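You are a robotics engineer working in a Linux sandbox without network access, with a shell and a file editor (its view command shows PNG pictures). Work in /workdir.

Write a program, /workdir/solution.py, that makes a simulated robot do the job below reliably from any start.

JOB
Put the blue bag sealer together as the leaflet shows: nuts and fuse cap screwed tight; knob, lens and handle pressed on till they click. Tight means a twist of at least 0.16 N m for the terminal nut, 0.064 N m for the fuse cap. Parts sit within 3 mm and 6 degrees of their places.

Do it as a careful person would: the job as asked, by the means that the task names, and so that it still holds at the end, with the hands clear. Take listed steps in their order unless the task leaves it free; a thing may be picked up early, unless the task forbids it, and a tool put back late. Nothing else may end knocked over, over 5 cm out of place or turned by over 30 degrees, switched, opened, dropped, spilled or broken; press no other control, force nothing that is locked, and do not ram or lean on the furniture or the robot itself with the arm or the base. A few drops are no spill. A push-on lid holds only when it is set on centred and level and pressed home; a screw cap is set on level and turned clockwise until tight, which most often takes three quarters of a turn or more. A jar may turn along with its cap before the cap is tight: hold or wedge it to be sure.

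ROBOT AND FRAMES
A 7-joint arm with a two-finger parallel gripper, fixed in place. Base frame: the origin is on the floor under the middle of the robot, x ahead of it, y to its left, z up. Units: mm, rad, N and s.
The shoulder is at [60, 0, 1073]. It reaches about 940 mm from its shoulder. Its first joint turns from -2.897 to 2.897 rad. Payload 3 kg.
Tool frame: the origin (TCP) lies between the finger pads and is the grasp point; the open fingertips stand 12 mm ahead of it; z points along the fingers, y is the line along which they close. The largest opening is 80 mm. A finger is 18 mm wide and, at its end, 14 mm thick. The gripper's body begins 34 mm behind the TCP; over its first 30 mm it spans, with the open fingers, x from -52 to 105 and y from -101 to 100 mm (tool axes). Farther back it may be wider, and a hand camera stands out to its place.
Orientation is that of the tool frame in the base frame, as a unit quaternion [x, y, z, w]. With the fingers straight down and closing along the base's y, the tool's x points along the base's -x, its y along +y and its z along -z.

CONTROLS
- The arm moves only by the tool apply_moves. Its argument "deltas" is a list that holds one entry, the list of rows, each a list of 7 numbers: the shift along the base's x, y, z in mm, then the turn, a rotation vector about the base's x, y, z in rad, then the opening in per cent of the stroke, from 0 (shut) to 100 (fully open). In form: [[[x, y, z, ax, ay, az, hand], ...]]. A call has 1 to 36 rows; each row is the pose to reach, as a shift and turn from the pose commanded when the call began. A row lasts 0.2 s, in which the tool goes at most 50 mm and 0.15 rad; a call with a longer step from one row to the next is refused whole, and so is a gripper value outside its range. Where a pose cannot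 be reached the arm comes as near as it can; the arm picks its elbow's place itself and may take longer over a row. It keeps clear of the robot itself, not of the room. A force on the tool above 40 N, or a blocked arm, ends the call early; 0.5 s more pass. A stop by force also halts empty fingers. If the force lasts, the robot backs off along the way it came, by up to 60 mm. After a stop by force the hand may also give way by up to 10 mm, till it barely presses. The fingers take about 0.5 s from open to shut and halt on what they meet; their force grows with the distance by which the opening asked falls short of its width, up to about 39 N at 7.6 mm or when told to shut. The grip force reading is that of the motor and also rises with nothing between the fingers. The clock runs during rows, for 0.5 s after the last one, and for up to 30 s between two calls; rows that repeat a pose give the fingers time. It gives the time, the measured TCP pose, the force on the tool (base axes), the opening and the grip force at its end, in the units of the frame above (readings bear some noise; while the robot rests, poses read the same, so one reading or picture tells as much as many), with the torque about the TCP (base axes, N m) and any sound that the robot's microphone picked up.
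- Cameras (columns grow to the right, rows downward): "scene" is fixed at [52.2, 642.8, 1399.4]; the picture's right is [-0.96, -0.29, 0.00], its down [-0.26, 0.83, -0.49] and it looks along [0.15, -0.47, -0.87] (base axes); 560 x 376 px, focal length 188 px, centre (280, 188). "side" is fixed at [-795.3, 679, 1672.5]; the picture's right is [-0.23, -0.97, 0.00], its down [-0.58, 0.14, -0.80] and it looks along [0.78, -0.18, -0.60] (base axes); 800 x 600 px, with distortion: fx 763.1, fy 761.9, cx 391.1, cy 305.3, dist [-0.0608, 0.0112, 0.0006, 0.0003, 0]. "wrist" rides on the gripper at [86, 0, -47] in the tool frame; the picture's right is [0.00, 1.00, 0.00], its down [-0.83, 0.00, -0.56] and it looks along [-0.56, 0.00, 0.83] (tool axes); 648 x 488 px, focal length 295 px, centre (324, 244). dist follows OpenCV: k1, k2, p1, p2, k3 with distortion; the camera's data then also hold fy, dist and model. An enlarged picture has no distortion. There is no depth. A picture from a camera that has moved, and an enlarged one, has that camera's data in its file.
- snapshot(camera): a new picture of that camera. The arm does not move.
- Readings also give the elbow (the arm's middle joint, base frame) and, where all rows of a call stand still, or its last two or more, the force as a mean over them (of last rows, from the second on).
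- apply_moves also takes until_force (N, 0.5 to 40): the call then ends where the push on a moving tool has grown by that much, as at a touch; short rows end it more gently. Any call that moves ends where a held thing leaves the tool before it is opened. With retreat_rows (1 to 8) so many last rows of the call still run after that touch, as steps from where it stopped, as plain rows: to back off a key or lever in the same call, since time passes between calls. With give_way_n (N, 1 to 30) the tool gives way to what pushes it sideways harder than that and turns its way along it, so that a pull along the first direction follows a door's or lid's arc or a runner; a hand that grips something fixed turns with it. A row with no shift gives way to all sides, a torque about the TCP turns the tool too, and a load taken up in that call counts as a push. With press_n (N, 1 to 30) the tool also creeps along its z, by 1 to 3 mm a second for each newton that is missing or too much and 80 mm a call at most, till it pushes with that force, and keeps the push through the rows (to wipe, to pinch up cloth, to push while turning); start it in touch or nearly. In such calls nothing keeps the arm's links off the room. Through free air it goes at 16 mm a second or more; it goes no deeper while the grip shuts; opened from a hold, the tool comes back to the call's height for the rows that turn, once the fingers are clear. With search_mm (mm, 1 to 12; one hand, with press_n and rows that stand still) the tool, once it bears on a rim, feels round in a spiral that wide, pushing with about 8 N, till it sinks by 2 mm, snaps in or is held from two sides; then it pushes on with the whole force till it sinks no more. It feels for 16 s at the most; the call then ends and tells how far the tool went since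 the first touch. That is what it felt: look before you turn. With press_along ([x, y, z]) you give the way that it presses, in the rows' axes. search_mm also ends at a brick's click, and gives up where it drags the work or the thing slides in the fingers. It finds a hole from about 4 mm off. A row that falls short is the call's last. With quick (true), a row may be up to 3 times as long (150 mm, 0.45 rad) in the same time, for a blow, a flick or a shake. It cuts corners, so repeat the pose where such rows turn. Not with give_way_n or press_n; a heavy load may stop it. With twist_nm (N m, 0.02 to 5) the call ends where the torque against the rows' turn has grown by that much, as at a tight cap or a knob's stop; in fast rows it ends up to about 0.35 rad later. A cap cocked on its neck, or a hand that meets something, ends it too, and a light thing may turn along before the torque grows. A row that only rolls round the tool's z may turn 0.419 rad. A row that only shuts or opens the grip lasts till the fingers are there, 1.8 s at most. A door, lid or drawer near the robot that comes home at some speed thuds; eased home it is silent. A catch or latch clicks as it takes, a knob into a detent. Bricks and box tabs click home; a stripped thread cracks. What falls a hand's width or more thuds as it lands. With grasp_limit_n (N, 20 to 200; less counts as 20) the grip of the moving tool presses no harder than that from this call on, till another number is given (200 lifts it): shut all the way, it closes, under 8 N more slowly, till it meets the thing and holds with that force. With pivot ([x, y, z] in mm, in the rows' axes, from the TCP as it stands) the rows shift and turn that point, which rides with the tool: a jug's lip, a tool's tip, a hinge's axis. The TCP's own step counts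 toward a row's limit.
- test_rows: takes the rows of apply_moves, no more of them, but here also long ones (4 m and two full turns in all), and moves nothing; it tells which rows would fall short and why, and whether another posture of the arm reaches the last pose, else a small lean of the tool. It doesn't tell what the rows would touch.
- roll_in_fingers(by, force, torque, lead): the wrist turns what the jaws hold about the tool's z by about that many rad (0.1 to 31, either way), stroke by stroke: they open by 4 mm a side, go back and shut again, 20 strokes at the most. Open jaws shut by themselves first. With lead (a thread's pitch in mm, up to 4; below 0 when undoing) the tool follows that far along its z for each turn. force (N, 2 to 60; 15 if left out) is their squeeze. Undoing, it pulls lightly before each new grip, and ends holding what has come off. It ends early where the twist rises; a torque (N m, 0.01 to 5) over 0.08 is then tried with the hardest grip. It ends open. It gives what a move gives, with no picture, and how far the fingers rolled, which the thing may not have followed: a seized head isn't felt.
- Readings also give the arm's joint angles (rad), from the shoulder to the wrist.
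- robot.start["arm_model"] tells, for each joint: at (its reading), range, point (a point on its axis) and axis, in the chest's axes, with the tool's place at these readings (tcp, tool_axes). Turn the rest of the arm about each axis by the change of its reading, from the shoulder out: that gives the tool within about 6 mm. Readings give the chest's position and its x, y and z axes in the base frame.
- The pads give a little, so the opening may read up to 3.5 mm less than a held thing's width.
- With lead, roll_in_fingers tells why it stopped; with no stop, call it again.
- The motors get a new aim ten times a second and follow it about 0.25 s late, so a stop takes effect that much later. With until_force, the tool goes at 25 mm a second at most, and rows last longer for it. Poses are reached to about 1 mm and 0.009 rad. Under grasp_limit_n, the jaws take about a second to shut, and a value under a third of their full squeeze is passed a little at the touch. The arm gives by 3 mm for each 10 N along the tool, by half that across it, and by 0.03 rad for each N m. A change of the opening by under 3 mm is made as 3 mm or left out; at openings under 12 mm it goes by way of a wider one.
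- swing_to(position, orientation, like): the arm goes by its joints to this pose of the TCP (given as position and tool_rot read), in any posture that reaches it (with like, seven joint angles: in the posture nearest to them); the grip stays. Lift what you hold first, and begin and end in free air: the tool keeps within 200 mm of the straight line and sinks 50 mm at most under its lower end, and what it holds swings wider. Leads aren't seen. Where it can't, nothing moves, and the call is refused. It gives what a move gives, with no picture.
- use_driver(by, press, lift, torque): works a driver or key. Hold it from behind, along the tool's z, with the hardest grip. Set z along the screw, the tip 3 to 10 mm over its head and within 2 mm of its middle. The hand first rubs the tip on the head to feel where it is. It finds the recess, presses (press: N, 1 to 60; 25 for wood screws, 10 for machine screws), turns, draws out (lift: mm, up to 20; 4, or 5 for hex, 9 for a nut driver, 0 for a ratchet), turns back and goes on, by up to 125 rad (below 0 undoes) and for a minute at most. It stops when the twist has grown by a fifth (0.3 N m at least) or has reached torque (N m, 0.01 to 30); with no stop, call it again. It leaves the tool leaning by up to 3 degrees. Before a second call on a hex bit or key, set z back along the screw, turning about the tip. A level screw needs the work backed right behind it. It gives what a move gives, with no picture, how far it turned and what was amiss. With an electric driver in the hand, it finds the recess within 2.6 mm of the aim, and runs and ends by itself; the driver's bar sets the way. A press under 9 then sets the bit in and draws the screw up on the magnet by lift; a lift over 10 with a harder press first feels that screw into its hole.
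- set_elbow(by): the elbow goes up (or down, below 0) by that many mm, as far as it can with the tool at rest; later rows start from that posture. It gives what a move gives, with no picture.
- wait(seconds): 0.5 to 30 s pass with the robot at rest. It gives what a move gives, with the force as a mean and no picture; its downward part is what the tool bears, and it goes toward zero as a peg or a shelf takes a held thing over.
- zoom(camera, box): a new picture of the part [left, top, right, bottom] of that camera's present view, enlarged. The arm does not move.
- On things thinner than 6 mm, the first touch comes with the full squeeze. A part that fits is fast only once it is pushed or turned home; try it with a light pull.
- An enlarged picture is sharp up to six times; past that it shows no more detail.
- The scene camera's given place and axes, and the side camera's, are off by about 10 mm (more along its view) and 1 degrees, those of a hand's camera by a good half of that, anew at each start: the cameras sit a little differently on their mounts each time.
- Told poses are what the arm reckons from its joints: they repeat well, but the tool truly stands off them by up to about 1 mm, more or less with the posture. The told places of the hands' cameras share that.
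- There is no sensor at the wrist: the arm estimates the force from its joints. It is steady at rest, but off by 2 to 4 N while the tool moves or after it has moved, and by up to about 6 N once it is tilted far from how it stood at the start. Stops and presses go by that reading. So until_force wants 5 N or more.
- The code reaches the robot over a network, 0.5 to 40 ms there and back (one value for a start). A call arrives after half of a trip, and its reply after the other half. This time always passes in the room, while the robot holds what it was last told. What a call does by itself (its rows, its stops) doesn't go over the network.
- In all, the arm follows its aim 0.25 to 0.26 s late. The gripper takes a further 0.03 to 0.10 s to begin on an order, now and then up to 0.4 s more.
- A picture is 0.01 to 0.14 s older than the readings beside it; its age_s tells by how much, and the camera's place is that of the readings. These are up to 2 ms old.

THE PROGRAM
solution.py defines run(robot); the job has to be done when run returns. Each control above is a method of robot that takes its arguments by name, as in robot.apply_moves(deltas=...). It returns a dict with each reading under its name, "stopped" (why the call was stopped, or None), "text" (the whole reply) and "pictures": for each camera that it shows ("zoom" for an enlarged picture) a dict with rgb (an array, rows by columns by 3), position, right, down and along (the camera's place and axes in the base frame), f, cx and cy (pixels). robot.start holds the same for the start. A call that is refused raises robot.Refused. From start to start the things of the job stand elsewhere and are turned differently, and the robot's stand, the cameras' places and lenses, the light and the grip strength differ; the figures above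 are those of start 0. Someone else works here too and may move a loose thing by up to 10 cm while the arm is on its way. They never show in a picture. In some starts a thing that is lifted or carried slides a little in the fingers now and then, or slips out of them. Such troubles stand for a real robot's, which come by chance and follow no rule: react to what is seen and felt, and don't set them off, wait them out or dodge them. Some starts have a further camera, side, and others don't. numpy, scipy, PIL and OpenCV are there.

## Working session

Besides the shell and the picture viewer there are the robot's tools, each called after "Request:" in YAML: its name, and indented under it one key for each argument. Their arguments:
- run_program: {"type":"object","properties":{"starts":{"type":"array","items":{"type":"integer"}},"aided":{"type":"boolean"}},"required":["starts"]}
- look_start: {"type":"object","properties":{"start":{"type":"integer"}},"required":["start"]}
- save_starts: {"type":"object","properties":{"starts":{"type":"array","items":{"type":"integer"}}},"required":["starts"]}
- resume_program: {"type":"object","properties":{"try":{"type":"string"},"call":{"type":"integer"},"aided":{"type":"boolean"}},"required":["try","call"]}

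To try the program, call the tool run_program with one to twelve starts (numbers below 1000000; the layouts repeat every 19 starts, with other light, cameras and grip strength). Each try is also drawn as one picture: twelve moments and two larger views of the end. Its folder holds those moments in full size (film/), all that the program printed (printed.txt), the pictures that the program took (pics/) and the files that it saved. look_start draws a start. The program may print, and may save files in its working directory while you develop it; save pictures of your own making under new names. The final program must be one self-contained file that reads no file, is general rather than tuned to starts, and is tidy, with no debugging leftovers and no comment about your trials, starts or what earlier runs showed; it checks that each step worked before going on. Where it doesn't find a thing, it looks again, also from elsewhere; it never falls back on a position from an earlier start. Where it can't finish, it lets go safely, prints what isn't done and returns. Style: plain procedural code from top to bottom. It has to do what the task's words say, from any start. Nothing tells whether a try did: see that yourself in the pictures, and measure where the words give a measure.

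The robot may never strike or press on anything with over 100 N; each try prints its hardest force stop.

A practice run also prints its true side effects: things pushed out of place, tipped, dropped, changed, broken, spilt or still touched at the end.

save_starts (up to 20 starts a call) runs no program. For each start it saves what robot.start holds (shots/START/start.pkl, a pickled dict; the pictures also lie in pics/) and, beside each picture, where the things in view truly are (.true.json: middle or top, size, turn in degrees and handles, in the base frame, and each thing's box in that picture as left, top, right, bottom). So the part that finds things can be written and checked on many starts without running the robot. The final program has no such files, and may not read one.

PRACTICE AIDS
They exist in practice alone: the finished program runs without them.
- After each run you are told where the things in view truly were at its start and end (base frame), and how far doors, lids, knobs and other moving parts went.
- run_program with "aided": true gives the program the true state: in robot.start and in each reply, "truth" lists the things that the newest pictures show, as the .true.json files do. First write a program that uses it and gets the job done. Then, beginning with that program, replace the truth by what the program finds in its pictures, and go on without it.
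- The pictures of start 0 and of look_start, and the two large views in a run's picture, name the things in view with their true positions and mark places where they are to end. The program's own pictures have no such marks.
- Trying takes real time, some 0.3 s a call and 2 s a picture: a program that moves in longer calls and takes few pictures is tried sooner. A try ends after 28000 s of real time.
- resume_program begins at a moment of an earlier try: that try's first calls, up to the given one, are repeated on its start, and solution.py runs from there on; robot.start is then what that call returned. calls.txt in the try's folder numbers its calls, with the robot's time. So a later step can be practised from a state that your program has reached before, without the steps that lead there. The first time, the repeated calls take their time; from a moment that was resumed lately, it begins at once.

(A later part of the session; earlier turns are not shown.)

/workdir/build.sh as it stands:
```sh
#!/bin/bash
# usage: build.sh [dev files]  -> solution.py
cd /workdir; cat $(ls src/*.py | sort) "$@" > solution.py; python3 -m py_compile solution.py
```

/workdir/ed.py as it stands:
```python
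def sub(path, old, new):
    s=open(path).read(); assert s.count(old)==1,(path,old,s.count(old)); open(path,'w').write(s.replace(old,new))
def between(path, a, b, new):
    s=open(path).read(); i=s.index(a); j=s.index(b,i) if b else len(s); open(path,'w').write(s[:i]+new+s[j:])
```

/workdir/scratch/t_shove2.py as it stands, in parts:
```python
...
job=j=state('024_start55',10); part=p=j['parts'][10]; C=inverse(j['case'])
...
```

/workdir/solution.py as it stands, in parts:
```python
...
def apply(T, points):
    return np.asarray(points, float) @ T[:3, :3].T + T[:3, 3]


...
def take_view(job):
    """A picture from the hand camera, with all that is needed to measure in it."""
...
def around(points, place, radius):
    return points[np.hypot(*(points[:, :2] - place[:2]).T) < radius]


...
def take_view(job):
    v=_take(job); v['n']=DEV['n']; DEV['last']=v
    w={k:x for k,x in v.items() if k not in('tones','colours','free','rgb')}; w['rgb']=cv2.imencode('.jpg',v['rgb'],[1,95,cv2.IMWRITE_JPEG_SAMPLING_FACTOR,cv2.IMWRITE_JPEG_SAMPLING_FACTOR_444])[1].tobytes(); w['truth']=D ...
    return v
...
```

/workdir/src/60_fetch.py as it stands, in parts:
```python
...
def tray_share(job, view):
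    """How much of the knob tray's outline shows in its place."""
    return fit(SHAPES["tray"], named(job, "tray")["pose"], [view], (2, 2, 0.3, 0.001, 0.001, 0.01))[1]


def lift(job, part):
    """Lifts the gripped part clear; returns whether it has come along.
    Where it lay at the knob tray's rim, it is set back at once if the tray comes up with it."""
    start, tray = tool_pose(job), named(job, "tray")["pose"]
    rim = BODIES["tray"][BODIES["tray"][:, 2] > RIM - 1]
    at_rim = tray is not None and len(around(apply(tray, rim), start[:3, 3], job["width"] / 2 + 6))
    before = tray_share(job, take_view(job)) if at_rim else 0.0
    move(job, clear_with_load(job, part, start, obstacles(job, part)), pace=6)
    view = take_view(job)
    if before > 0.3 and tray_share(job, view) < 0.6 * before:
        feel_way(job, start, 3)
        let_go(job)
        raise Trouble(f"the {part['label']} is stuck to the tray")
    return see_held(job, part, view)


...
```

Request:
resume_program:
  try: "025_start65"
  call: 268
  aided: true

```text
start 65: the program ran to its end; ended at 779 s after 14 calls; force stops 0; side effects: none; picture: runs/026_start65/film.png
truly, at the start (base frame, mm): blue sealer case middle [440.0, 517.0, 757.0], turned -43.0 degrees; insulating bar middle [106.0, 653.0, 718.0], turned -40.0 degrees; heating element middle [133.0, 685.0, 715.0], turned -40.0 degrees; clamp rail middle [190.0, 752.0, 718.0], turned -40.0 degrees; clamp rail middle [215.0, 783.0, 718.0], turned -40.0 degrees; strip cover middle [161.0, 719.0, 719.0], turned -40.0 degrees; ceramic fuse middle [612.0, 174.0, 722.0], turned -45.0 degrees; blue pressure arm middle [368.0, 407.0, 724.0], turned -38.0 degrees; hinge pin middle [700.0, 261.0, 720.0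], turned -45.0 degrees; terminal nut middle [509.0, 193.0, 708.0], turned 33.0 degrees; terminal nut middle [573.0, 182.0, 712.0], turned 22.0 degrees; fuse cap middle [530.0, 236.0, 719.0], turned -37.0 degrees; timer knob middle [607.0, 260.0, 714.0], turned -45.0 degrees; lamp lens middle [622.0, 107.0, 709.0], turned 126.0 degrees; arm handle middle [633.0, 339.0, 716.0], turned -45.0 degrees; knob tray middle [619.0, 266.0, 712.0], turned -45.0 degrees
truly, at the end (base frame, mm): blue sealer case middle [441.0, 515.0, 757.0], turned -42.0 degrees; insulating bar middle [476.0, 500.0, 766.0], turned -42.0 degrees; heating element middle [475.0, 501.0, 771.0], turned -42.0 degrees; clamp rail middle [190.0, 752.0, 718.0], turned -40.0 degrees; clamp rail middle [490.0, 516.0, 766.0], turned -42.0 degrees; strip cover middle [475.0, 500.0, 768.0], turned -42.0 degrees; ceramic fuse middle [612.0, 174.0, 722.0], turned -45.0 degrees; blue pressure arm middle [368.0, 407.0, 724.0], turned -38.0 degrees; hinge pin middle [700.0, 261.0, 720.0], turned -45.0 degrees; terminal nut middle [556.0, 427.0, 778.0], turned 5.0 degrees; terminal nut middle [393.0, 574.0, 778.0], turned 11.0 degrees; fuse cap middle [562.0, 319.0, 719.0], turned -58.0 degrees; timer knob middle [607.0, 260.0, 714.0], turned -45.0 degrees; lamp lens middle [622.0, 107.0, 709.0], turned 126.0 degrees; arm handle middle [633.0, 339.0, 716.0], turned -45.0 degrees; bag sealer leaflet middle [742.0, 502.0, 841.0], turned -45.0 degrees
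```

```bash
cd /workdir && cut -c1-200 runs/026_start65/dev.txt
```

```text
  #269 apply {} [ 64.9  34.3 166.4] F [-1.9, -0.4, 0.0] w 80.0 | 
   case#270 True 0.77 0.77 [-0.3 -0.3 -0.4] [ 0  0 -1]
   seat#270 6.3 0.77 0.77 0.63 0.64 [0.8 0.6 5.9] [7 2 1]
  #271 apply {} [ 64.7  34.2 165.8] F [-1.3, -0.4, -0.8] w 80.0 | 
   case#272 True 0.73 0.73 [0.1 0.4 0.1] [0 0 0]
   seat#272 6.2 0.73 0.73 0.33 0.61 [0.7 0.9 6.1] [5 0 1]
  INSPECT rail False 0.77 0.77 0.63 0.64 0.73 0.73 0.33 0.61 [0.7 0.9 6.1] [5 0 1]
   TRUE clamp rail [-344.3    7.2   15.4] yaw 2 tilt 0 [12. 21.]
   TRUE clamp rail [35.8 33.8 71.7] yaw 0 tilt 20 [65. 78.]
  !! SETTLE_RAIL
  #273 apply {} [ 34.4  11.4 107.2] F [-1.4, -2.0, -0.4] w 0.0 | 
  #274 apply {'until_force': 8.0} [35.1 10.6 82.7] F [-2.5, -2.8, 2.9] w 0.0 | 
  #275 apply {} [35.7  8.8 82.8] F [0.0, 0.3, 3.1] w 0.0 | 
  #276 apply {} [34.9 35.9 99.9] F [-2.1, -1.9, 0.1] w 0.0 | 
  #277 apply {'until_force': 8.0} [34.9 36.7 82.7] F [-1.2, -2.6, -0.6] w 0.0 | 
  #278 apply {} [34.7 36.7 82.6] F [-1.1, -2.6, -0.8] w 8.1 | 
  #279 apply {} [ 34.7  37.  127.4] F [-1.3, -0.5, -1.5] w 8.1 | 
  #280 apply {} [ 34.7  37.  127.4] F [-1.3, -0.8, -1.8] w 80.0 | 
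  #281 apply {} [ 65.1  33.9 165.5] F [-1.0, -1.8, 0.4] w 80.0 | 
   case#282 True 0.78 0.78 [-0.2  0.   0.1] [0 0 1]
   seat#282 0.7 0.78 0.78 0.99 0.99 [ 0.3 -0.  -0.2] [ 0 -4 -5]
  INSPECT rail True 0.78 0.78 0.99 0.99 [ 0.3 -0.  -0.2] [ 0 -4 -5]
   TRUE clamp rail [-344.1    7.4   15.4] yaw 2 tilt 0 [12. 21.]
   TRUE clamp rail [36.7 33.  63.6] yaw 0 tilt 0 [60. 69.]
```

```bash
cd /workdir && ./build.sh && ls runs/025_start64 runs/025_start64/film | head -40; wc solution.py
```

```text
runs/025_start64:
calls.txt
dev.txt
film
film.png
log.pkl
overview.pkl
pics
printed.txt
solution.py
state_0.pkl
state_1.pkl
state_10.pkl
state_11.pkl
state_12.pkl
state_13.pkl
state_2.pkl
state_3.pkl
state_4.pkl
state_5.pkl
state_6.pkl
state_7.pkl
state_8.pkl
state_9.pkl

runs/025_start64/film:
00_0s.png
01_60s.png
02_82s.png
03_109s.png
04_142s.png
05_222s.png
06_374s.png
07_485s.png
08_653s.png
09_807s.png
10_986s.png
11_1188s.png
 2012 13026 98866 solution.py
```

Request:
run_program:
  starts: [100,101,102,103,104,105]

```text
start 100: the program ran to its end; ended at 1257 s after 499 calls; force stops 0; side effects: none; picture: runs/027_start100/film.png
truly, at the start (base frame, mm): blue sealer case middle [506.0, 383.0, 757.0], turned -47.0 degrees; insulating bar middle [181.0, 513.0, 718.0], turned -45.0 degrees; heating element middle [211.0, 543.0, 715.0], turned -45.0 degrees; clamp rail middle [273.0, 605.0, 718.0], turned -45.0 degrees; clamp rail middle [301.0, 634.0, 718.0], turned -45.0 degrees; strip cover middle [242.0, 574.0, 719.0], turned -45.0 degrees; blue pressure arm middle [397.0, 290.0, 724.0], turned -39.0 degrees; hinge pin middle [760.0, 110.0, 720.0], turned -50.0 degrees; terminal nut middle [593.0, 115.0, 712.0], turned -107.0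 degrees; terminal nut middle [672.0, 131.0, 712.0], turned 161.0 degrees; fuse cap middle [687.0, 67.0, 719.0], turned 91.0 degrees; timer knob middle [748.0, 152.0, 714.0], turned -56.0 degrees; lamp lens middle [668.0, -10.0, 713.0], turned 88.0 degrees; arm handle middle [699.0, 193.0, 716.0], turned -50.0 degrees; strip tray middle [240.0, 573.0, 708.0], turned -45.0 degrees
truly, at the end (base frame, mm): blue sealer case middle [505.0, 381.0, 757.0], turned -47.0 degrees; insulating bar middle [538.0, 363.0, 766.0], turned -47.0 degrees; heating element middle [538.0, 363.0, 771.0], turned -47.0 degrees; clamp rail middle [521.0, 348.0, 766.0], turned -47.0 degrees; clamp rail middle [553.0, 378.0, 766.0], turned -47.0 degrees; strip cover middle [537.0, 362.0, 768.0], turned -48.0 degrees; blue pressure arm middle [514.0, 389.0, 795.0], turned -47.0 degrees; hinge pin middle [418.0, 489.0, 797.0], turned -47.0 degrees; terminal nut middle [612.0, 282.0, 778.0], turned -168.0 degrees; terminal nut middle [463.0, 444.0, 778.0], turned 97.0 degrees; fuse cap middle [437.0, 401.0, 784.0], turned 60.0 degrees; timer knob middle [502.0, 331.0, 773.0], turned -116.0 degrees; lamp lens middle [556.0, 272.0, 771.0], turned 75.0 degrees; arm handle middle [589.0, 309.0, 817.0], turned -47.0 degrees; bag sealer leaflet middle [806.0, 353.0, 841.0], turned -45.0 degrees; knob tray middle [680.0, 120.0, 712.0], turned -50.0 degrees
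The sealer is put together.

start 101: the program ran to its end; ended at 1335 s after 623 calls; force stops 0; side effects: none; picture: runs/027_start101/film.png
truly, at the start (base frame, mm): blue sealer case middle [436.0, 500.0, 757.0], turned -46.0 degrees; insulating bar middle [88.0, 685.0, 718.0], turned -43.0 degrees; heating element middle [117.0, 715.0, 715.0], turned -43.0 degrees; clamp rail middle [177.0, 779.0, 718.0], turned -43.0 degrees; clamp rail middle [204.0, 808.0, 718.0], turned -43.0 degrees; strip cover middle [147.0, 747.0, 719.0], turned -43.0 degrees; ceramic fuse middle [631.0, 162.0, 722.0], turned -39.0 degrees; blue pressure arm middle [370.0, 412.0, 724.0], turned -43.0 degrees; hinge pin middle [709.0, 259.0, 720.0], turned -39.0 degrees; terminal nut middle [677.0, 192.0, 712.0], turned 92.0 degrees; terminal nut middle [520.0, 176.0, 708.0], turned -96.0 degrees; fuse cap middle [570.0, 286.0, 719.0], turned -39.0 degrees; timer knob middle [617.0, 248.0, 714.0], turned -39.0 degrees; lamp lens middle [660.0, 155.0, 713.0], turned 37.0 degrees; arm handle middle [651.0, 314.0, 716.0], turned 103.0 degrees; knob tray middle [628.0, 254.0, 712.0], turned -39.0 degrees
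truly, at the end (base frame, mm): blue sealer case middle [438.0, 499.0, 757.0], turned -46.0 degrees; insulating bar middle [472.0, 482.0, 766.0], turned -46.0 degrees; heating element middle [471.0, 483.0, 771.0], turned -46.0 degrees; clamp rail middle [486.0, 497.0, 766.0], turned -46.0 degrees; clamp rail middle [456.0, 466.0, 766.0], turned -46.0 degrees; strip cover middle [472.0, 482.0, 768.0], turned -46.0 degrees; ceramic fuse middle [371.0, 517.0, 778.0], turned -62.0 degrees; blue pressure arm middle [447.0, 507.0, 795.0], turned -46.0 degrees; hinge pin middle [349.0, 604.0, 797.0], turned -45.0 degrees; terminal nut middle [395.0, 561.0, 778.0], turned -13.0 degrees; terminal nut middle [547.0, 402.0, 778.0], turned -140.0 degrees; fuse cap middle [371.0, 517.0, 784.0], turned -68.0 degrees; timer knob middle [436.0, 448.0, 773.0], turned -68.0 degrees; lamp lens middle [492.0, 391.0, 771.0], turned -54.0 degrees; arm handle middle [524.0, 428.0, 817.0], turned 133.0 degrees; bag sealer leaflet middle [735.0, 495.0, 841.0], turned -45.0 degrees
The sealer is put together.

start 102: the program ran to its end; ended at 1236 s after 501 calls; force stops 0; side effects: none; picture: runs/027_start102/film.png
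truly, at the start (base frame, mm): blue sealer case middle [455.0, 535.0, 757.0], turned -45.0 degrees; insulating bar middle [82.0, 671.0, 718.0], turned -49.0 degrees; heating element middle [114.0, 699.0, 715.0], turned -49.0 degrees; clamp rail middle [180.0, 757.0, 718.0], turned -49.0 degrees; clamp rail middle [210.0, 783.0, 718.0], turned -49.0 degrees; strip cover middle [147.0, 728.0, 719.0], turned -49.0 degrees; blue pressure arm middle [388.0, 401.0, 724.0], turned -36.0 degrees; hinge pin middle [730.0, 229.0, 720.0], turned -43.0 degrees; terminal nut middle [550.0, 219.0, 712.0], turned -43.0 degrees; terminal nut middle [585.0, 165.0, 712.0], turned -179.0 degrees; fuse cap middle [593.0, 265.0, 719.0], turned -43.0 degrees; timer knob middle [637.0, 225.0, 714.0], turned -43.0 degrees; lamp lens middle [603.0, 351.0, 709.0], turned 157.0 degrees; arm handle middle [660.0, 304.0, 716.0], turned -43.0 degrees; strip tray middle [145.0, 727.0, 708.0], turned -49.0 degrees
truly, at the end (base frame, mm): blue sealer case middle [455.0, 534.0, 757.0], turned -45.0 degrees; insulating bar middle [488.0, 518.0, 766.0], turned -45.0 degrees; heating element middle [488.0, 518.0, 771.0], turned -46.0 degrees; clamp rail middle [473.0, 502.0, 766.0], turned -45.0 degrees; clamp rail middle [504.0, 533.0, 766.0], turned -45.0 degrees; strip cover middle [487.0, 518.0, 768.0], turned -45.0 degrees; blue pressure arm middle [463.0, 543.0, 795.0], turned -45.0 degrees; hinge pin middle [364.0, 639.0, 797.0], turned -45.0 degrees; terminal nut middle [565.0, 439.0, 778.0], turned -100.0 degrees; terminal nut middle [411.0, 596.0, 778.0], turned 137.0 degrees; fuse cap middle [387.0, 552.0, 784.0], turned -72.0 degrees; timer knob middle [454.0, 484.0, 773.0], turned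 -73.0 degrees; lamp lens middle [510.0, 427.0, 771.0], turned 67.0 degrees; arm handle middle [541.0, 465.0, 817.0], turned -46.0 degrees; bag sealer leaflet middle [743.0, 495.0, 841.0], turned -43.0 degrees; broken biscuit middle [507.0, 779.0, 944.0], turned -45.0 degrees
The sealer is put together.

start 103: the program ran to its end; ended at 1243 s after 502 calls; force stops 0; side effects: none; picture: runs/027_start103/film.png
truly, at the start (base frame, mm): blue sealer case middle [440.0, 516.0, 757.0], turned -43.0 degrees; insulating bar middle [106.0, 653.0, 718.0], turned -40.0 degrees; heating element middle [133.0, 685.0, 715.0], turned -40.0 degrees; clamp rail middle [190.0, 752.0, 718.0], turned -40.0 degrees; clamp rail middle [216.0, 783.0, 718.0], turned -40.0 degrees; strip cover middle [161.0, 719.0, 719.0], turned -40.0 degrees; ceramic fuse middle [612.0, 173.0, 722.0], turned -45.0 degrees; blue pressure arm middle [369.0, 407.0, 724.0], turned -38.0 degrees; hinge pin middle [700.0, 261.0, 720.0], turned -45.0 degrees; terminal nut middle [509.0, 193.0, 708.0], turned 33.0 degrees; terminal nut middle [573.0, 182.0, 712.0], turned 22.0 degrees; fuse cap middle [530.0, 236.0, 719.0], turned -37.0 degrees; timer knob middle [607.0, 260.0, 714.0], turned -45.0 degrees; lamp lens middle [622.0, 106.0, 709.0], turned 126.0 degrees; arm handle middle [633.0, 339.0, 716.0], turned -45.0 degrees; serving spoon middle [554.0, 769.0, 982.0], turned 86.0 degrees
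truly, at the end (base frame, mm): blue sealer case middle [442.0, 515.0, 757.0], turned -43.0 degrees; insulating bar middle [477.0, 501.0, 766.0], turned -43.0 degrees; heating element middle [476.0, 500.0, 771.0], turned -43.0 degrees; clamp rail middle [462.0, 485.0, 766.0], turned -43.0 degrees; clamp rail middle [491.0, 516.0, 766.0], turned -42.0 degrees; strip cover middle [476.0, 500.0, 768.0], turned -43.0 degrees; ceramic fuse middle [373.0, 529.0, 778.0], turned -73.0 degrees; blue pressure arm middle [451.0, 524.0, 795.0], turned -43.0 degrees; hinge pin middle [347.0, 615.0, 797.0], turned -42.0 degrees; terminal nut middle [557.0, 426.0, 778.0], turned 6.0 degrees; terminal nut middle [395.0, 575.0, 778.0], turned -74.0 degrees; fuse cap middle [374.0, 529.0, 784.0], turned -52.0 degrees; timer knob middle [443.0, 465.0, 773.0], turned -70.0 degrees; lamp lens middle [502.0, 411.0, 771.0], turned 52.0 degrees; arm handle middle [531.0, 449.0, 817.0], turned -43.0 degrees; bag sealer leaflet middle [742.0, 502.0, 841.0], turned -45.0 degrees
The sealer is put together.

start 104: the program ran to its end; ended at 1421 s after 546 calls; force stops 0; side effects: none; picture: runs/027_start104/film.png
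truly, at the start (base frame, mm): blue sealer case middle [485.0, 487.0, 757.0], turned -44.0 degrees; insulating bar middle [124.0, 639.0, 718.0], turned -47.0 degrees; heating element middle [155.0, 667.0, 715.0], turned -47.0 degrees; clamp rail middle [220.0, 727.0, 718.0], turned -47.0 degrees; clamp rail middle [250.0, 754.0, 718.0], turned -47.0 degrees; strip cover middle [188.0, 697.0, 719.0], turned -47.0 degrees; ceramic fuse middle [647.0, 138.0, 722.0], turned -45.0 degrees; blue pressure arm middle [381.0, 401.0, 724.0], turned -56.0 degrees; hinge pin middle [735.0, 226.0, 720.0], turned -45.0 degrees; terminal nut middle [568.0, 244.0, 712.0], turned -148.0 degrees; terminal nut middle [598.0, 180.0, 712.0], turned -45.0 degrees; fuse cap middle [550.0, 195.0, 719.0], turned -151.0 degrees; timer knob middle [642.0, 225.0, 714.0], turned -45.0 degrees; lamp lens middle [699.0, 112.0, 709.0], turned -174.0 degrees; arm handle middle [671.0, 316.0, 716.0], turned -14.0 degrees; knob tray middle [654.0, 230.0, 712.0], turned -45.0 degrees
truly, at the end (base frame, mm): blue sealer case middle [486.0, 486.0, 757.0], turned -44.0 degrees; insulating bar middle [521.0, 470.0, 766.0], turned -44.0 degrees; heating element middle [521.0, 470.0, 771.0], turned -44.0 degrees; clamp rail middle [505.0, 454.0, 766.0], turned -44.0 degrees; clamp rail middle [535.0, 486.0, 766.0], turned -43.0 degrees; strip cover middle [520.0, 470.0, 768.0], turned -44.0 degrees; blue pressure arm middle [495.0, 495.0, 795.0], turned -44.0 degrees; hinge pin middle [393.0, 587.0, 797.0], turned -43.0 degrees; terminal nut middle [600.0, 394.0, 778.0], turned 136.0 degrees; terminal nut middle [440.0, 546.0, 778.0], turned -51.0 degrees; fuse cap middle [418.0, 501.0, 784.0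], turned -151.0 degrees; timer knob middle [487.0, 435.0, 773.0], turned -74.0 degrees; lamp lens middle [545.0, 380.0, 771.0], turned 95.0 degrees; arm handle middle [575.0, 419.0, 817.0], turned 137.0 degrees; bag sealer leaflet middle [771.0, 459.0, 841.0], turned -45.0 degrees; knob tray middle [655.0, 229.0, 712.0], turned -45.0 degrees
The sealer is put together.

start 105: the program ran to its end; ended at 444 s after 157 calls; force stops 0; side effects: none; picture: runs/027_start105/film.png
truly, at the start (base frame, mm): blue sealer case middle [411.0, 410.0, 757.0], turned -45.0 degrees; insulating bar middle [85.0, 552.0, 718.0], turned -45.0 degrees; heating element middle [115.0, 582.0, 715.0], turned -45.0 degrees; clamp rail middle [177.0, 644.0, 718.0], turned -45.0 degrees; clamp rail middle [205.0, 673.0, 718.0], turned -45.0 degrees; strip cover middle [146.0, 613.0, 719.0], turned -45.0 degrees; ceramic fuse middle [569.0, 61.0, 722.0], turned -46.0 degrees; blue pressure arm middle [297.0, 313.0, 724.0], turned 119.0 degrees; hinge pin middle [659.0, 147.0, 720.0], turned -46.0 degrees; terminal nut middle [407.0, 149.0, 708.0], turned -76.0 degrees; terminal nut middle [482.0, 134.0, 712.0], turned 110.0 degrees; fuse cap middle [525.0, 71.0, 719.0], turned 9.0 degrees; timer knob middle [535.0, 152.0, 714.0], turned 132.0 degrees; lamp lens middle [590.0, 130.0, 713.0], turned 72.0 degrees; arm handle middle [593.0, 226.0, 716.0], turned -46.0 degrees; serving spoon middle [519.0, 663.0, 982.0], turned 86.0 degrees
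truly, at the end (base frame, mm): blue sealer case middle [412.0, 410.0, 757.0], turned -45.0 degrees; insulating bar middle [446.0, 394.0, 766.0], turned -45.0 degrees; heating element middle [445.0, 394.0, 771.0], turned -45.0 degrees; clamp rail middle [177.0, 644.0, 718.0], turned -45.0 degrees; clamp rail middle [205.0, 673.0, 718.0], turned -45.0 degrees; strip cover middle [146.0, 613.0, 719.0], turned -45.0 degrees; ceramic fuse middle [569.0, 61.0, 722.0], turned -46.0 degrees; blue pressure arm middle [297.0, 313.0, 724.0], turned 119.0 degrees; hinge pin middle [659.0, 147.0, 720.0], turned -46.0 degrees; terminal nut middle [407.0, 149.0, 708.0], turned -75.0 degrees; terminal nut middle [367.0, 472.0, 778.0], turned 44.0 degrees; fuse cap middle [525.0, 71.0, 719.0], turned 9.0 degrees; timer knob middle [535.0, 152.0, 714.0], turned 132.0 degrees; lamp lens middle [590.0, 130.0, 713.0], turned 72.0 degrees; arm handle middle [593.0, 226.0, 716.0], turned -46.0 degrees; knob tray middle [578.0, 153.0, 712.0], turned -46.0 degrees
Stopped: the terminal nut at the free end is stuck to the tray.
Not fitted: terminal nut at the free end, strip cover, back clamp rail, front clamp rail, fuse, fuse cap, timer knob, lamp lens, pressure arm, hinge pin, handle.
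```

```bash
cd /workdir; ls runs/027_start105/pics | tail -12; tail -14 runs/027_start105/calls.txt; cat mont.py; grep -h "tray#" runs/02[4-5]_*/dev.txt | head -40
```

```text
148_wrist.json
148_wrist.png
165_wrist.json
165_wrist.png
168_wrist.json
168_wrist.png
170_wrist.json
170_wrist.png
174_wrist.json
174_wrist.png
176_wrist.json
176_wrist.png
144 427.4 s snapshot
145 429.2 s apply_moves
146 429.2 s snapshot
147 430.8 s apply_moves
148 432.7 s apply_moves
149 433.8 s apply_moves
150 433.8 s snapshot
151 435.4 s apply_moves
152 435.4 s snapshot
153 437.7 s apply_moves
154 438.8 s apply_moves
155 440.9 s apply_moves
156 442.2 s apply_moves
157 443.8 s apply_moves
import sys
from PIL import Image, ImageDraw
def mont(files,out='/tmp/m.png',cols=2,w=None):
    ims=[Image.open(f).convert('RGB') if isinstance(f,str) else Image.fromarray(f) for f in files]
    if w: ims=[m.resize((w,int(m.height*w/m.width)),Image.LANCZOS) for m in ims]
    W=max(m.width for m in ims);H=max(m.height for m in ims)
    M=Image.new('RGB',(W*cols,H*((len(ims)+cols-1)//cols)))
    for i,m in enumerate(ims):
        if isinstance(files[i],str): ImageDraw.Draw(m).text((3,3),files[i].split('/')[-1],fill=(255,255,0))
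        M.paste(m,((i%cols)*W,(i//cols)*H))
    M.save(out)
if __name__=='__main__':
    mont(sys.argv[3:],cols=int(sys.argv[1]),w=int(sys.argv[2]) or None)
   tray#362 0.49
   tray#277 0.81
   tray#279 0.80
   tray#378 0.66
   tray#380 0.81
   tray#140 0.91
   tray#142 0.87
   tray#82 0.87
   tray#84 0.85
   tray#298 0.82
   tray#300 0.70
   tray#297 0.76
   tray#299 0.83
   tray#368 0.86
   tray#370 0.88
   tray#376 0.85
   tray#378 0.87
   tray#76 0.62
   tray#78 0.78
   tray#398 0.74
   tray#400 0.82
   tray#151 0.64
   tray#153 0.82
   tray#511 0.93
   tray#513 0.92
```

```bash
cd /workdir && P=runs/027_start105/pics; ./py mont.py 2 0 $P/168_wrist.png $P/170_wrist.png $P/174_wrist.png $P/176_wrist.png
```

```text
(no output)
```

View /tmp/m.png

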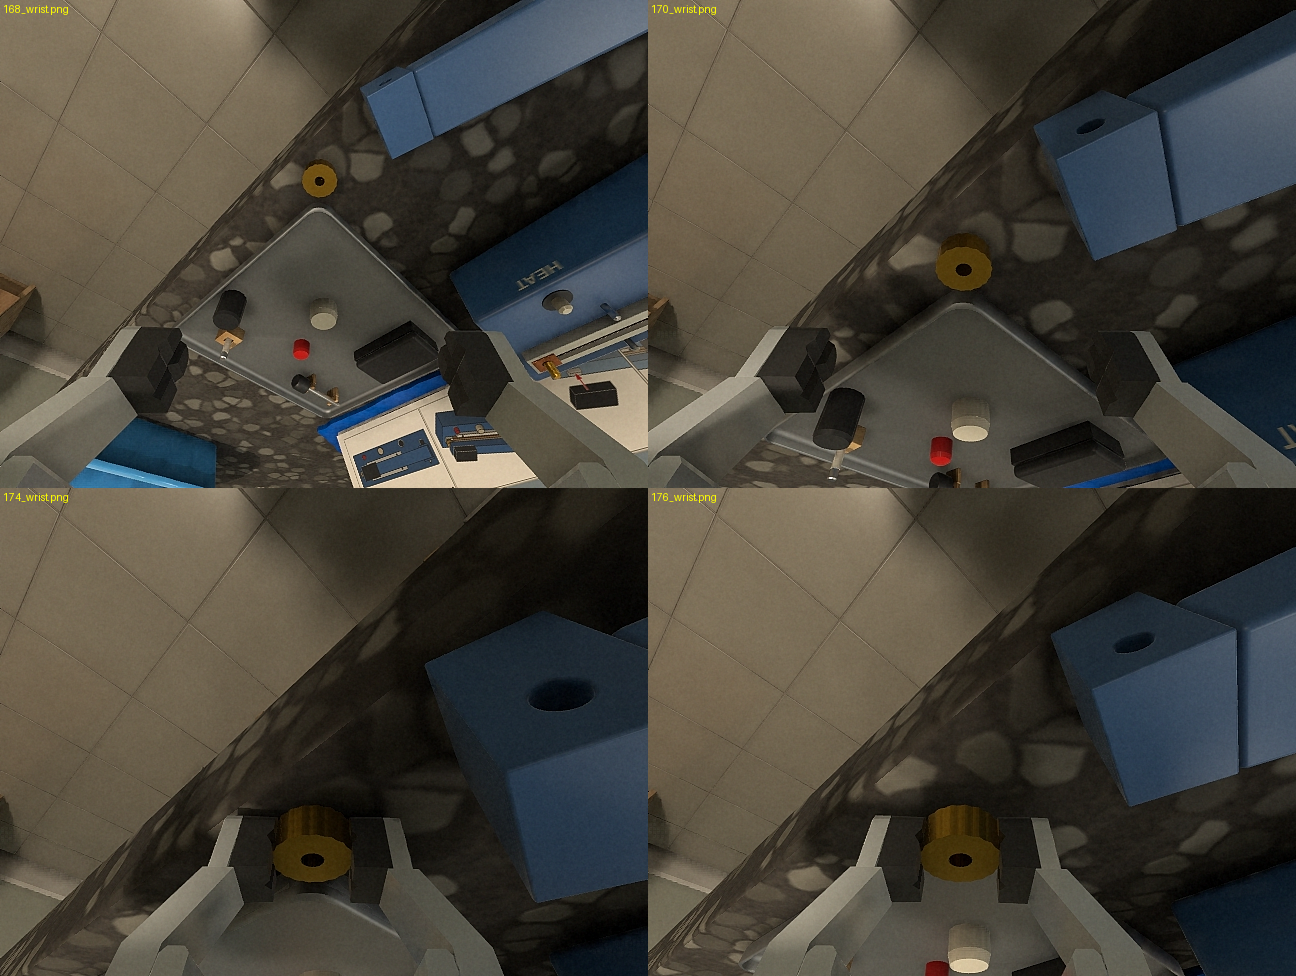

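```bash
cd /workdir && cat > /tmp/e.py <<'EOF'
from ed import *
F='src/60_fetch.py'
sub(F,'''    Where it lay at the knob tray's rim, it is set back at once if the tray comes up with it."""''','''    Where it sat on the knob tray's rim, it is set back at once if the tray comes up with it."""''')
sub(F,'''    at_rim = tray is not None and len(around(apply(tray, rim), start[:3, 3], job["width"] / 2 + 6))
    before = tray_share(job, take_view(job)) if at_rim else 0.0''','''    on_rim = tray is not None and len(around(apply(tray, rim), part["pose"][:3, 3], job["width"] / 2 - 5))
    before = tray_share(job, take_view(job)) if on_rim else 0.0''')
EOF
./py /tmp/e.py; ls runs | grep -E "^01[0-3]"; for r in runs/01[1-3]*; do echo "== $r"; sed -n '/^def run(robot)/,$p' $r/solution.py | tail -45 | cut -c1-170; cat $r/printed.txt | cut -c1-170 | tail -25; done 2>/dev/null | head -170
```

```text
010_start0
011_start0
012_start0
013_start0
== runs/011_start0
def run(robot):
    job=resume(robot,'010_start0/state_9.pkl'); P=job['parts']; part=P[9]; DEV['all']=True
    print([(t['name'],t['pose'] is not None) for t in job['things']])
    try:
        views=[]
        job['opening']=100.
        grip=inverse(part['pose'])@hand_pose(part['pose'][:3,3]+(0,0,14),yaw_of(job['case'])+np.pi)
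        travel(job,at_height(job,part['pose']@grip,160)); look_closely(job,part,views); truth(job,'knob','tray')
        t=[t for t in DEV['truth'] if t['name']=='knob tray'][0]
        h=np.radians(t['yaw']); h+=np.pi/2*np.round(wrap(yaw_of(job['case'])+np.pi-h)/(np.pi/2))
        hand=hand_pose(part['pose'][:3,3]+(0,0,14),h)
        move(job,raised(hand,45)); look_closely(job,part,views)
        job['robot'].zoom(camera='wrist',box=[244,180,404,300])
        hand=hand_pose(part['pose'][:3,3]+(0,0,14),h); job['opening']=35/.8
        move(job,raised(hand,28),pace=8); move(job,hand,pace=5,until_force=8); set_opening(job,0); save_state(job,'k')
        take_view(job); truth(job,'knob','tray')
        for dz in (3,3,4,5,5,10,10):
            move(job,raised(tool_pose(job),dz),pace=2); take_view(job); truth(job,'knob','tray')
    finally: dump()
  #8 apply {} [ 285.22 -160.83   18.67] F [-0.9, 0.0, -0.3] M [0.06, -0.14, 0.12] w 23.4 | 
== state k after call 8 t 519.7
   TRUE timer knob [ 285.01 -160.9    12.67] yaw -107 tilt 0 [ 5. 22.] {}
   TRUE knob tray [312.16 -45.85   9.77] yaw 2 tilt 0 [ 0. 20.] {}
  #10 apply {} [ 284.88 -161.05   20.97] F [-1.0, 1.0, -3.4] M [-0.08, -0.14, 0.01] w 23.4 | 
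   TRUE timer knob [ 285.01 -160.9    15.67] yaw -107 tilt 0 [ 7. 24.] {}
   TRUE knob tray [311.49 -46.59  10.76] yaw 2 tilt 1 [ 0. 22.] {}
  #12 apply {} [ 285.01 -160.91   23.87] F [-1.0, 1.1, -4.0] M [-0.28, 0.0, -0.11] w 23.4 | 
   TRUE timer knob [ 285.01 -160.9    17.67] yaw -107 tilt 1 [10. 27.] {}
   TRUE knob tray [311.49 -46.59  12.76] yaw 2 tilt 1 [ 0. 25.] {}
  #14 apply {} [ 285.09 -160.98   27.67] F [-0.5, 1.4, -4.3] M [-0.09, 0.16, -0.13] w 23.4 | 
   TRUE timer knob [ 285.01 -160.91   21.67] yaw -107 tilt 1 [13. 31.] {}
   TRUE knob tray [311.49 -46.59  14.76] yaw 2 tilt 2 [ 0. 30.] {}
  #16 apply {} [ 285.46 -161.33   33.37] F [0.4, -0.5, -4.8] M [0.16, 0.29, -0.08] w 23.4 | 
   TRUE timer knob [ 285.75 -161.59   27.67] yaw -106 tilt 2 [19. 37.] {}
   TRUE knob tray [310.81 -47.33  18.76] yaw 2 tilt 3 [ 0. 37.] {}
  #18 apply {} [ 285.1  -161.13   38.47] F [0.2, -0.2, -5.4] M [0.05, 0.34, -0.12] w 23.4 | 
   TRUE timer knob [ 285.02 -160.92   32.67] yaw -106 tilt 4 [23. 42.] {}
   TRUE knob tray [310.08 -46.66  21.77] yaw 2 tilt 5 [ 0. 44.] {}
  #20 apply {} [ 285.46 -161.06   48.97] F [1.5, -0.1, -4.8] M [-0.01, 0.23, -0.12] w 23.4 | 
   TRUE timer knob [ 285.02 -160.93   42.67] yaw -106 tilt 6 [33. 53.] {}
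   TRUE knob tray [308.67 -46.72  28.77] yaw 3 tilt 7 [ 1. 58.] {}
  #22 apply {} [ 285.31 -160.93   58.97] F [-0.6, 0.6, -3.0] M [0.05, 0.04, -0.05] w 23.4 | 
   TRUE timer knob [ 285.03 -160.94   52.67] yaw -106 tilt 6 [43. 64.] {}
   TRUE knob tray [308.67 -46.73  38.77] yaw 3 tilt 8 [ 9. 69.] {}
== runs/012_start0
def run(robot):
    job=resume(robot,'011_start0/state_k.pkl'); P=job['parts']; part=P[9]; DEV['all']=True
    def show(): take_view(job); truth(job,'knob','tray')
    try:
        H=tool_pose(job)
        move(job,raised(H,8),pace=2); show(); command(job,'wait',seconds=30); show(); move(job,H,pace=2); show()
        print('roll about rim')
        for a in (0.1,0.2,0.3,-0.1,-0.2,0):
            move(job,H@pose((0,0,10))@pose(turn=(a,0,0))@pose((0,0,-10)),pace=2,turn_pace=0.03); show()
        print('twist')
        for a in (0.15,0.3,0,-0.15,0):
            move(job,raised(H,-2)@pose(turn=(0,0,a)),pace=2,turn_pace=0.05); show()
    finally: dump()
  #13 apply {} [ 285.6  -159.68   18.67] F [-1.5, -0.8, 0.7] M [0.45, -0.53, 0.01] w 23.4 | 
   TRUE timer knob [ 285.69 -160.17   13.67] yaw -106 tilt 1 [ 5. 23.] {}
   TRUE knob tray [311.43 -45.17   9.77] yaw 2 tilt 0 [ 0. 20.] {}
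  #15 apply {} [ 285.52 -157.84   20.57] F [-1.2, -1.7, 4.8] M [0.89, -0.85, -0.28] w 24.4 | 
   TRUE timer knob [ 285.63 -158.75   13.67] yaw -106 tilt 1 [ 5. 23.] {}
   TRUE knob tray [310.69 -44.5    9.77] yaw 3 tilt 0 [ 0. 20.] {}
  #17 apply {} [ 285.52 -159.61   19.37] F [0.8, 0.7, 6.6] M [0.11, -0.32, 0.12] w 23.4 | 
   TRUE timer knob [ 285.69 -160.17   13.67] yaw -106 tilt 1 [ 5. 22.] {}
   TRUE knob tray [310.69 -44.5    9.77] yaw 3 tilt 0 [ 0. 20.] {}
twist
  #19 apply {} [ 285.06 -160.27   18.67] F [-0.1, 0.4, 12.4] M [0.28, -0.19, 0.48] w 23.8 | 
   TRUE timer knob [ 285.69 -160.17   13.67] yaw -107 tilt 1 [ 5. 22.] {}
   TRUE knob tray [311.43 -45.17   9.77] yaw 2 tilt 0 [ 0. 20.] {}
  #21 apply {} [ 285.09 -161.11   17.47] F [-0.2, 1.3, 12.1] M [0.19, -0.09, 0.51] w 24.1 | 
   TRUE timer knob [ 285.74 -161.58   13.67] yaw -107 tilt 1 [ 5. 22.] {}
   TRUE knob tray [312.9  -46.53   9.76] yaw 1 tilt 0 [ 0. 20.] {}
  #23 apply {} [ 286.44 -161.27   17.17] F [0.3, 2.6, 11.5] M [0.33, -0.07, -0.28] w 23.4 | 
   TRUE timer knob [ 285.74 -161.58   13.67] yaw -107 tilt 1 [ 5. 22.] {}
   TRUE knob tray [312.9  -46.53   9.76] yaw 1 tilt 0 [ 0. 20.] {}
  #25 apply {} [ 286.37 -161.2    17.07] F [-0.3, -2.0, 11.4] M [0.29, -0.25, -0.21] w 23.8 | 
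   TRUE timer knob [ 285.74 -161.58   13.67] yaw -107 tilt 1 [ 5. 22.] {}
   TRUE knob tray [312.9  -46.53   9.76] yaw 1 tilt 0 [ 0. 20.] {}
  #27 apply {} [ 284.82 -161.41   16.77] F [-1.4, -4.2, 11.8] M [0.37, -0.09, 0.23] w 23.4 | 
   TRUE timer knob [ 285.74 -161.58   12.67] yaw -107 tilt 0 [ 5. 22.] {}
   TRUE knob tray [312.9  -46.53   9.76] yaw 1 tilt 0 [ 0. 20.] {}
== runs/013_start0
def run(robot):
    job=resume(robot,'011_start0/state_k.pkl'); P=job['parts']; part=P[9]; DEV['all']=False
    def show(tag):
        take_view(job); r=job['reading']
        k=[t for t in DEV['truth'] if t['name']=='timer knob'][0]; t=[t for t in DEV['truth'] if t['name']=='knob tray'][0]
        print(tag,'F',r['wrist_force'],'M',apply(pose(turn=turn_of(inverse(H))),r['ft_torque']),'w',r['width'],'knob',k['centre'],k['yaw'],k['tilt'],np.array(k['foot_top_
    try:
        H=tool_pose(job)
        for yaw in (0.7,-0.7):
            set_opening(job,34); G=raised(H,-1)@pose(turn=(0,0,yaw)); move(job,G,until_force=8); set_opening(job,0); show('grip')
            for a in (0.1,0.2,-0.1,-0.2,0.2,-0.2,0):
                move(job,raised(H,2)@pose((0,0,8))@pose(turn=(0,a,0))@pose((0,0,-8))@pose(turn=(0,0,yaw)),pace=2,turn_pace=0.04); show(a)
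    finally: dump()
  #2 apply {'until_force': 8} [ 284.79 -160.7    18.07] F [0.7, -0.7, 0.0] M [0.22, 0.01, -0.05] w 34.3 | 
grip F [1.1, -0.9, 0.3] M [ 0.22 -0.19  0.01] w 23.4 knob [488.0, 176.0, 715.0] -154.0 0 [ 5. 22.] tray [590.0, 234.0, 712.0] -45.0 0 [ 0. 20.]
0.1 F [-0.3, -1.2, -2.6] M [ 0.05 -0.33 -0.01] w 23.4 knob [488.0, 176.0, 718.0] -154.0 2 [ 6. 25.] tray [591.0, 233.0, 715.0] -46.0 2 [ 0. 26.]
0.2 F [0.3, -1.6, -0.1] M [ 0.08 -0.59  0.13] w 23.8 knob [488.0, 176.0, 719.0] -155.0 4 [ 7. 27.] tray [591.0, 233.0, 717.0] -46.0 3 [ 0. 30.]
-0.1 F [-1.8, -0.7, -0.4] M [ 0.64  0.31 -0.15] w 23.4 knob [489.0, 176.0, 718.0] -155.0 0 [ 7. 24.] tray [593.0, 232.0, 714.0] -47.0 1 [ 0. 23.]
-0.2 F [0.8, 2.0, 1.6] M [ 0.95  0.75 -0.25] w 23.8 knob [489.0, 175.0, 718.0] -155.0 1 [ 7. 25.] tray [593.0, 231.0, 714.0] -46.0 1 [ 0. 23.]
0.2 F [1.3, -2.4, -2.4] M [-0.19 -0.49 -0.02] w 23.4 knob [486.0, 176.0, 716.0] -157.0 1 [ 5. 22.] tray [592.0, 228.0, 712.0] -48.0 0 [ 0. 20.]
-0.2 F [-2.1, -0.1, 0.5] M [0.51 0.3  0.21] w 23.8 knob [488.0, 176.0, 716.0] -157.0 1 [ 5. 23.] tray [594.0, 229.0, 712.0] -48.0 0 [ 0. 20.]
0 F [0.3, 0.0, -1.7] M [ 0.19 -0.12  0.01] w 23.4 knob [488.0, 176.0, 716.0] -157.0 0 [ 5. 22.] tray [594.0, 227.0, 712.0] -49.0 0 [ 0. 20.]
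  #20 apply {'until_force': 8} [ 285.21 -160.68   18.07] F [-0.4, -0.6, -0.4] M [0.22, -0.02, 0.15] w 34.3 | 
grip F [-1.7, -0.5, -0.1] M [ 0.25 -0.04 -0.05] w 23.8 knob [488.0, 176.0, 716.0] -157.0 0 [ 5. 22.] tray [594.0, 228.0, 712.0] -49.0 0 [ 0. 20.]
0.1 F [-1.5, 0.6, -2.2] M [ 0.42 -0.22  0.13] w 23.8 knob [488.0, 176.0, 718.0] -157.0 1 [ 7. 25.] tray [594.0, 228.0, 714.0] -49.0 1 [ 0. 24.]
0.2 F [-1.5, -2.8, 1.6] M [ 0.85 -0.54  0.26] w 23.8 knob [488.0, 176.0, 720.0] -157.0 5 [ 8. 27.] tray [594.0, 228.0, 718.0] -48.0 3 [ 0. 32.]
-0.1 F [-0.4, -0.3, 0.1] M [-0.21  0.04 -0.15] w 23.8 knob [489.0, 175.0, 716.0] -155.0 1 [ 5. 23.] tray [592.0, 232.0, 712.0] -46.0 0 [ 0. 21.]
-0.2 F [0.7, 0.4, 0.0] M [-0.44  0.26  0.03] w 24.1 knob [489.0, 176.0, 718.0] -155.0 2 [ 7. 25.] tray [592.0, 232.0, 714.0] -46.0 1 [ 0. 23.]
0.2 F [-1.9, -1.7, 1.3] M [ 0.86 -0.37 -0.23] w 23.8 knob [488.0, 177.0, 716.0] -152.0 1 [ 5. 23.] tray [588.0, 238.0, 712.0] -43.0 0 [ 0. 21.]
-0.2 F [-2.6, -0.6, -1.6] M [-0.41  0.16  0.35] w 23.8 knob [488.0, 176.0, 716.0] -151.0 1 [ 5. 23.] tray [588.0, 238.0, 712.0] -43.0 0 [ 0. 21.]
0 F [-2.5, -2.0, -0.2] M [-0.   -0.33  0.1 ] w 23.4 knob [488.0, 176.0, 716.0] -151.0 1 [ 5. 22.] tray [588.0, 238.0, 712.0] -43.0 0 [ 0. 20.]
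```

```bash
cd /workdir && for d in runs/019_* runs/020_* runs/023_* runs/024_* runs/025_*; do awk -v d=$d '/^## /{p=$0} /left the|no longer|leaves|slipped|has left/{print d, p, substr($0,1,150)}' $d/dev.txt 2>/dev/null | head -4; done | cut -c1-220
```

```text
runs/019_start10 ## back clamp rail   #302 apply {} [-300.5   39.7  159.7] F [1.7, 1.0, -0.5] w 0.0 | stopped in row 4: the held thing left the tool; the commanded pose is now the measur
runs/019_start11 ## heating element   #46 apply {} [ -9.1  -8.2 160.1] F [2.0, -0.3, -0.9] w 0.0 | stopped in row 11: the held thing left the tool; the commanded pose is now the measured
runs/019_start5 ## strip cover   #211 apply {} [-243.3  -50.8  160.2] F [-1.2, 0.4, -0.9] w 0.0 | stopped in row 6: the held thing left the tool; the commanded pose is now the measu
runs/019_start7 ## insulating bar   #26 apply {} [-34.3 -40.1 160.2] F [0.7, -0.5, 0.6] w 0.0 | stopped in row 12: the held thing left the tool; the commanded pose is now the measured 
runs/020_start10 ## pressure arm   #274 apply {} [ 30.9  11.9 128.4] F [1.3, 1.1, -1.3] w 0.0 | stopped in row 5: the held thing left the tool; the commanded pose is now the measured 
runs/020_start7 ## terminal nut by the hinge   #127 apply {} [ 244.3 -123.3   42.1] F [1.5, -1.2, -1.6] w 0.0 | stopped in row 12: the held thing left the tool; the commanded pose is now the meas
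runs/023_start10 ## terminal nut at the free end   #134 apply {} [ 180.4 -187.8   38.1] F [1.3, 1.2, -1.3] w 0.0 | stopped in row 5: the held thing left the tool; the commanded pose is now the measur
runs/023_start40 ## back clamp rail   #226 apply {} [-315.3   19.    38.4] F [-1.8, 1.1, -2.4] w 0.0 | stopped in row 4: the held thing left the tool; the commanded pose is now the measu
runs/024_start40 ## back clamp rail   #230 apply {} [-276.7   21.4   68.4] F [-0.3, 0.1, -0.8] w 0.0 | stopped in row 7: the held thing left the tool; the commanded pose is now the measu
runs/024_start44 ## insulating bar   #30 apply {} [-298.  -107.8   39.3] F [-0.7, 1.2, -2.2] w 0.0 | stopped in row 6: the held thing left the tool; the commanded pose is now the measur
runs/025_start0 ## timer knob   #365 apply {} [127.5 -82.   85.6] F [-1.0, -1.5, -0.4] w 0.0 | stopped in row 20: the held thing left the tool; the commanded pose is now the measur
```

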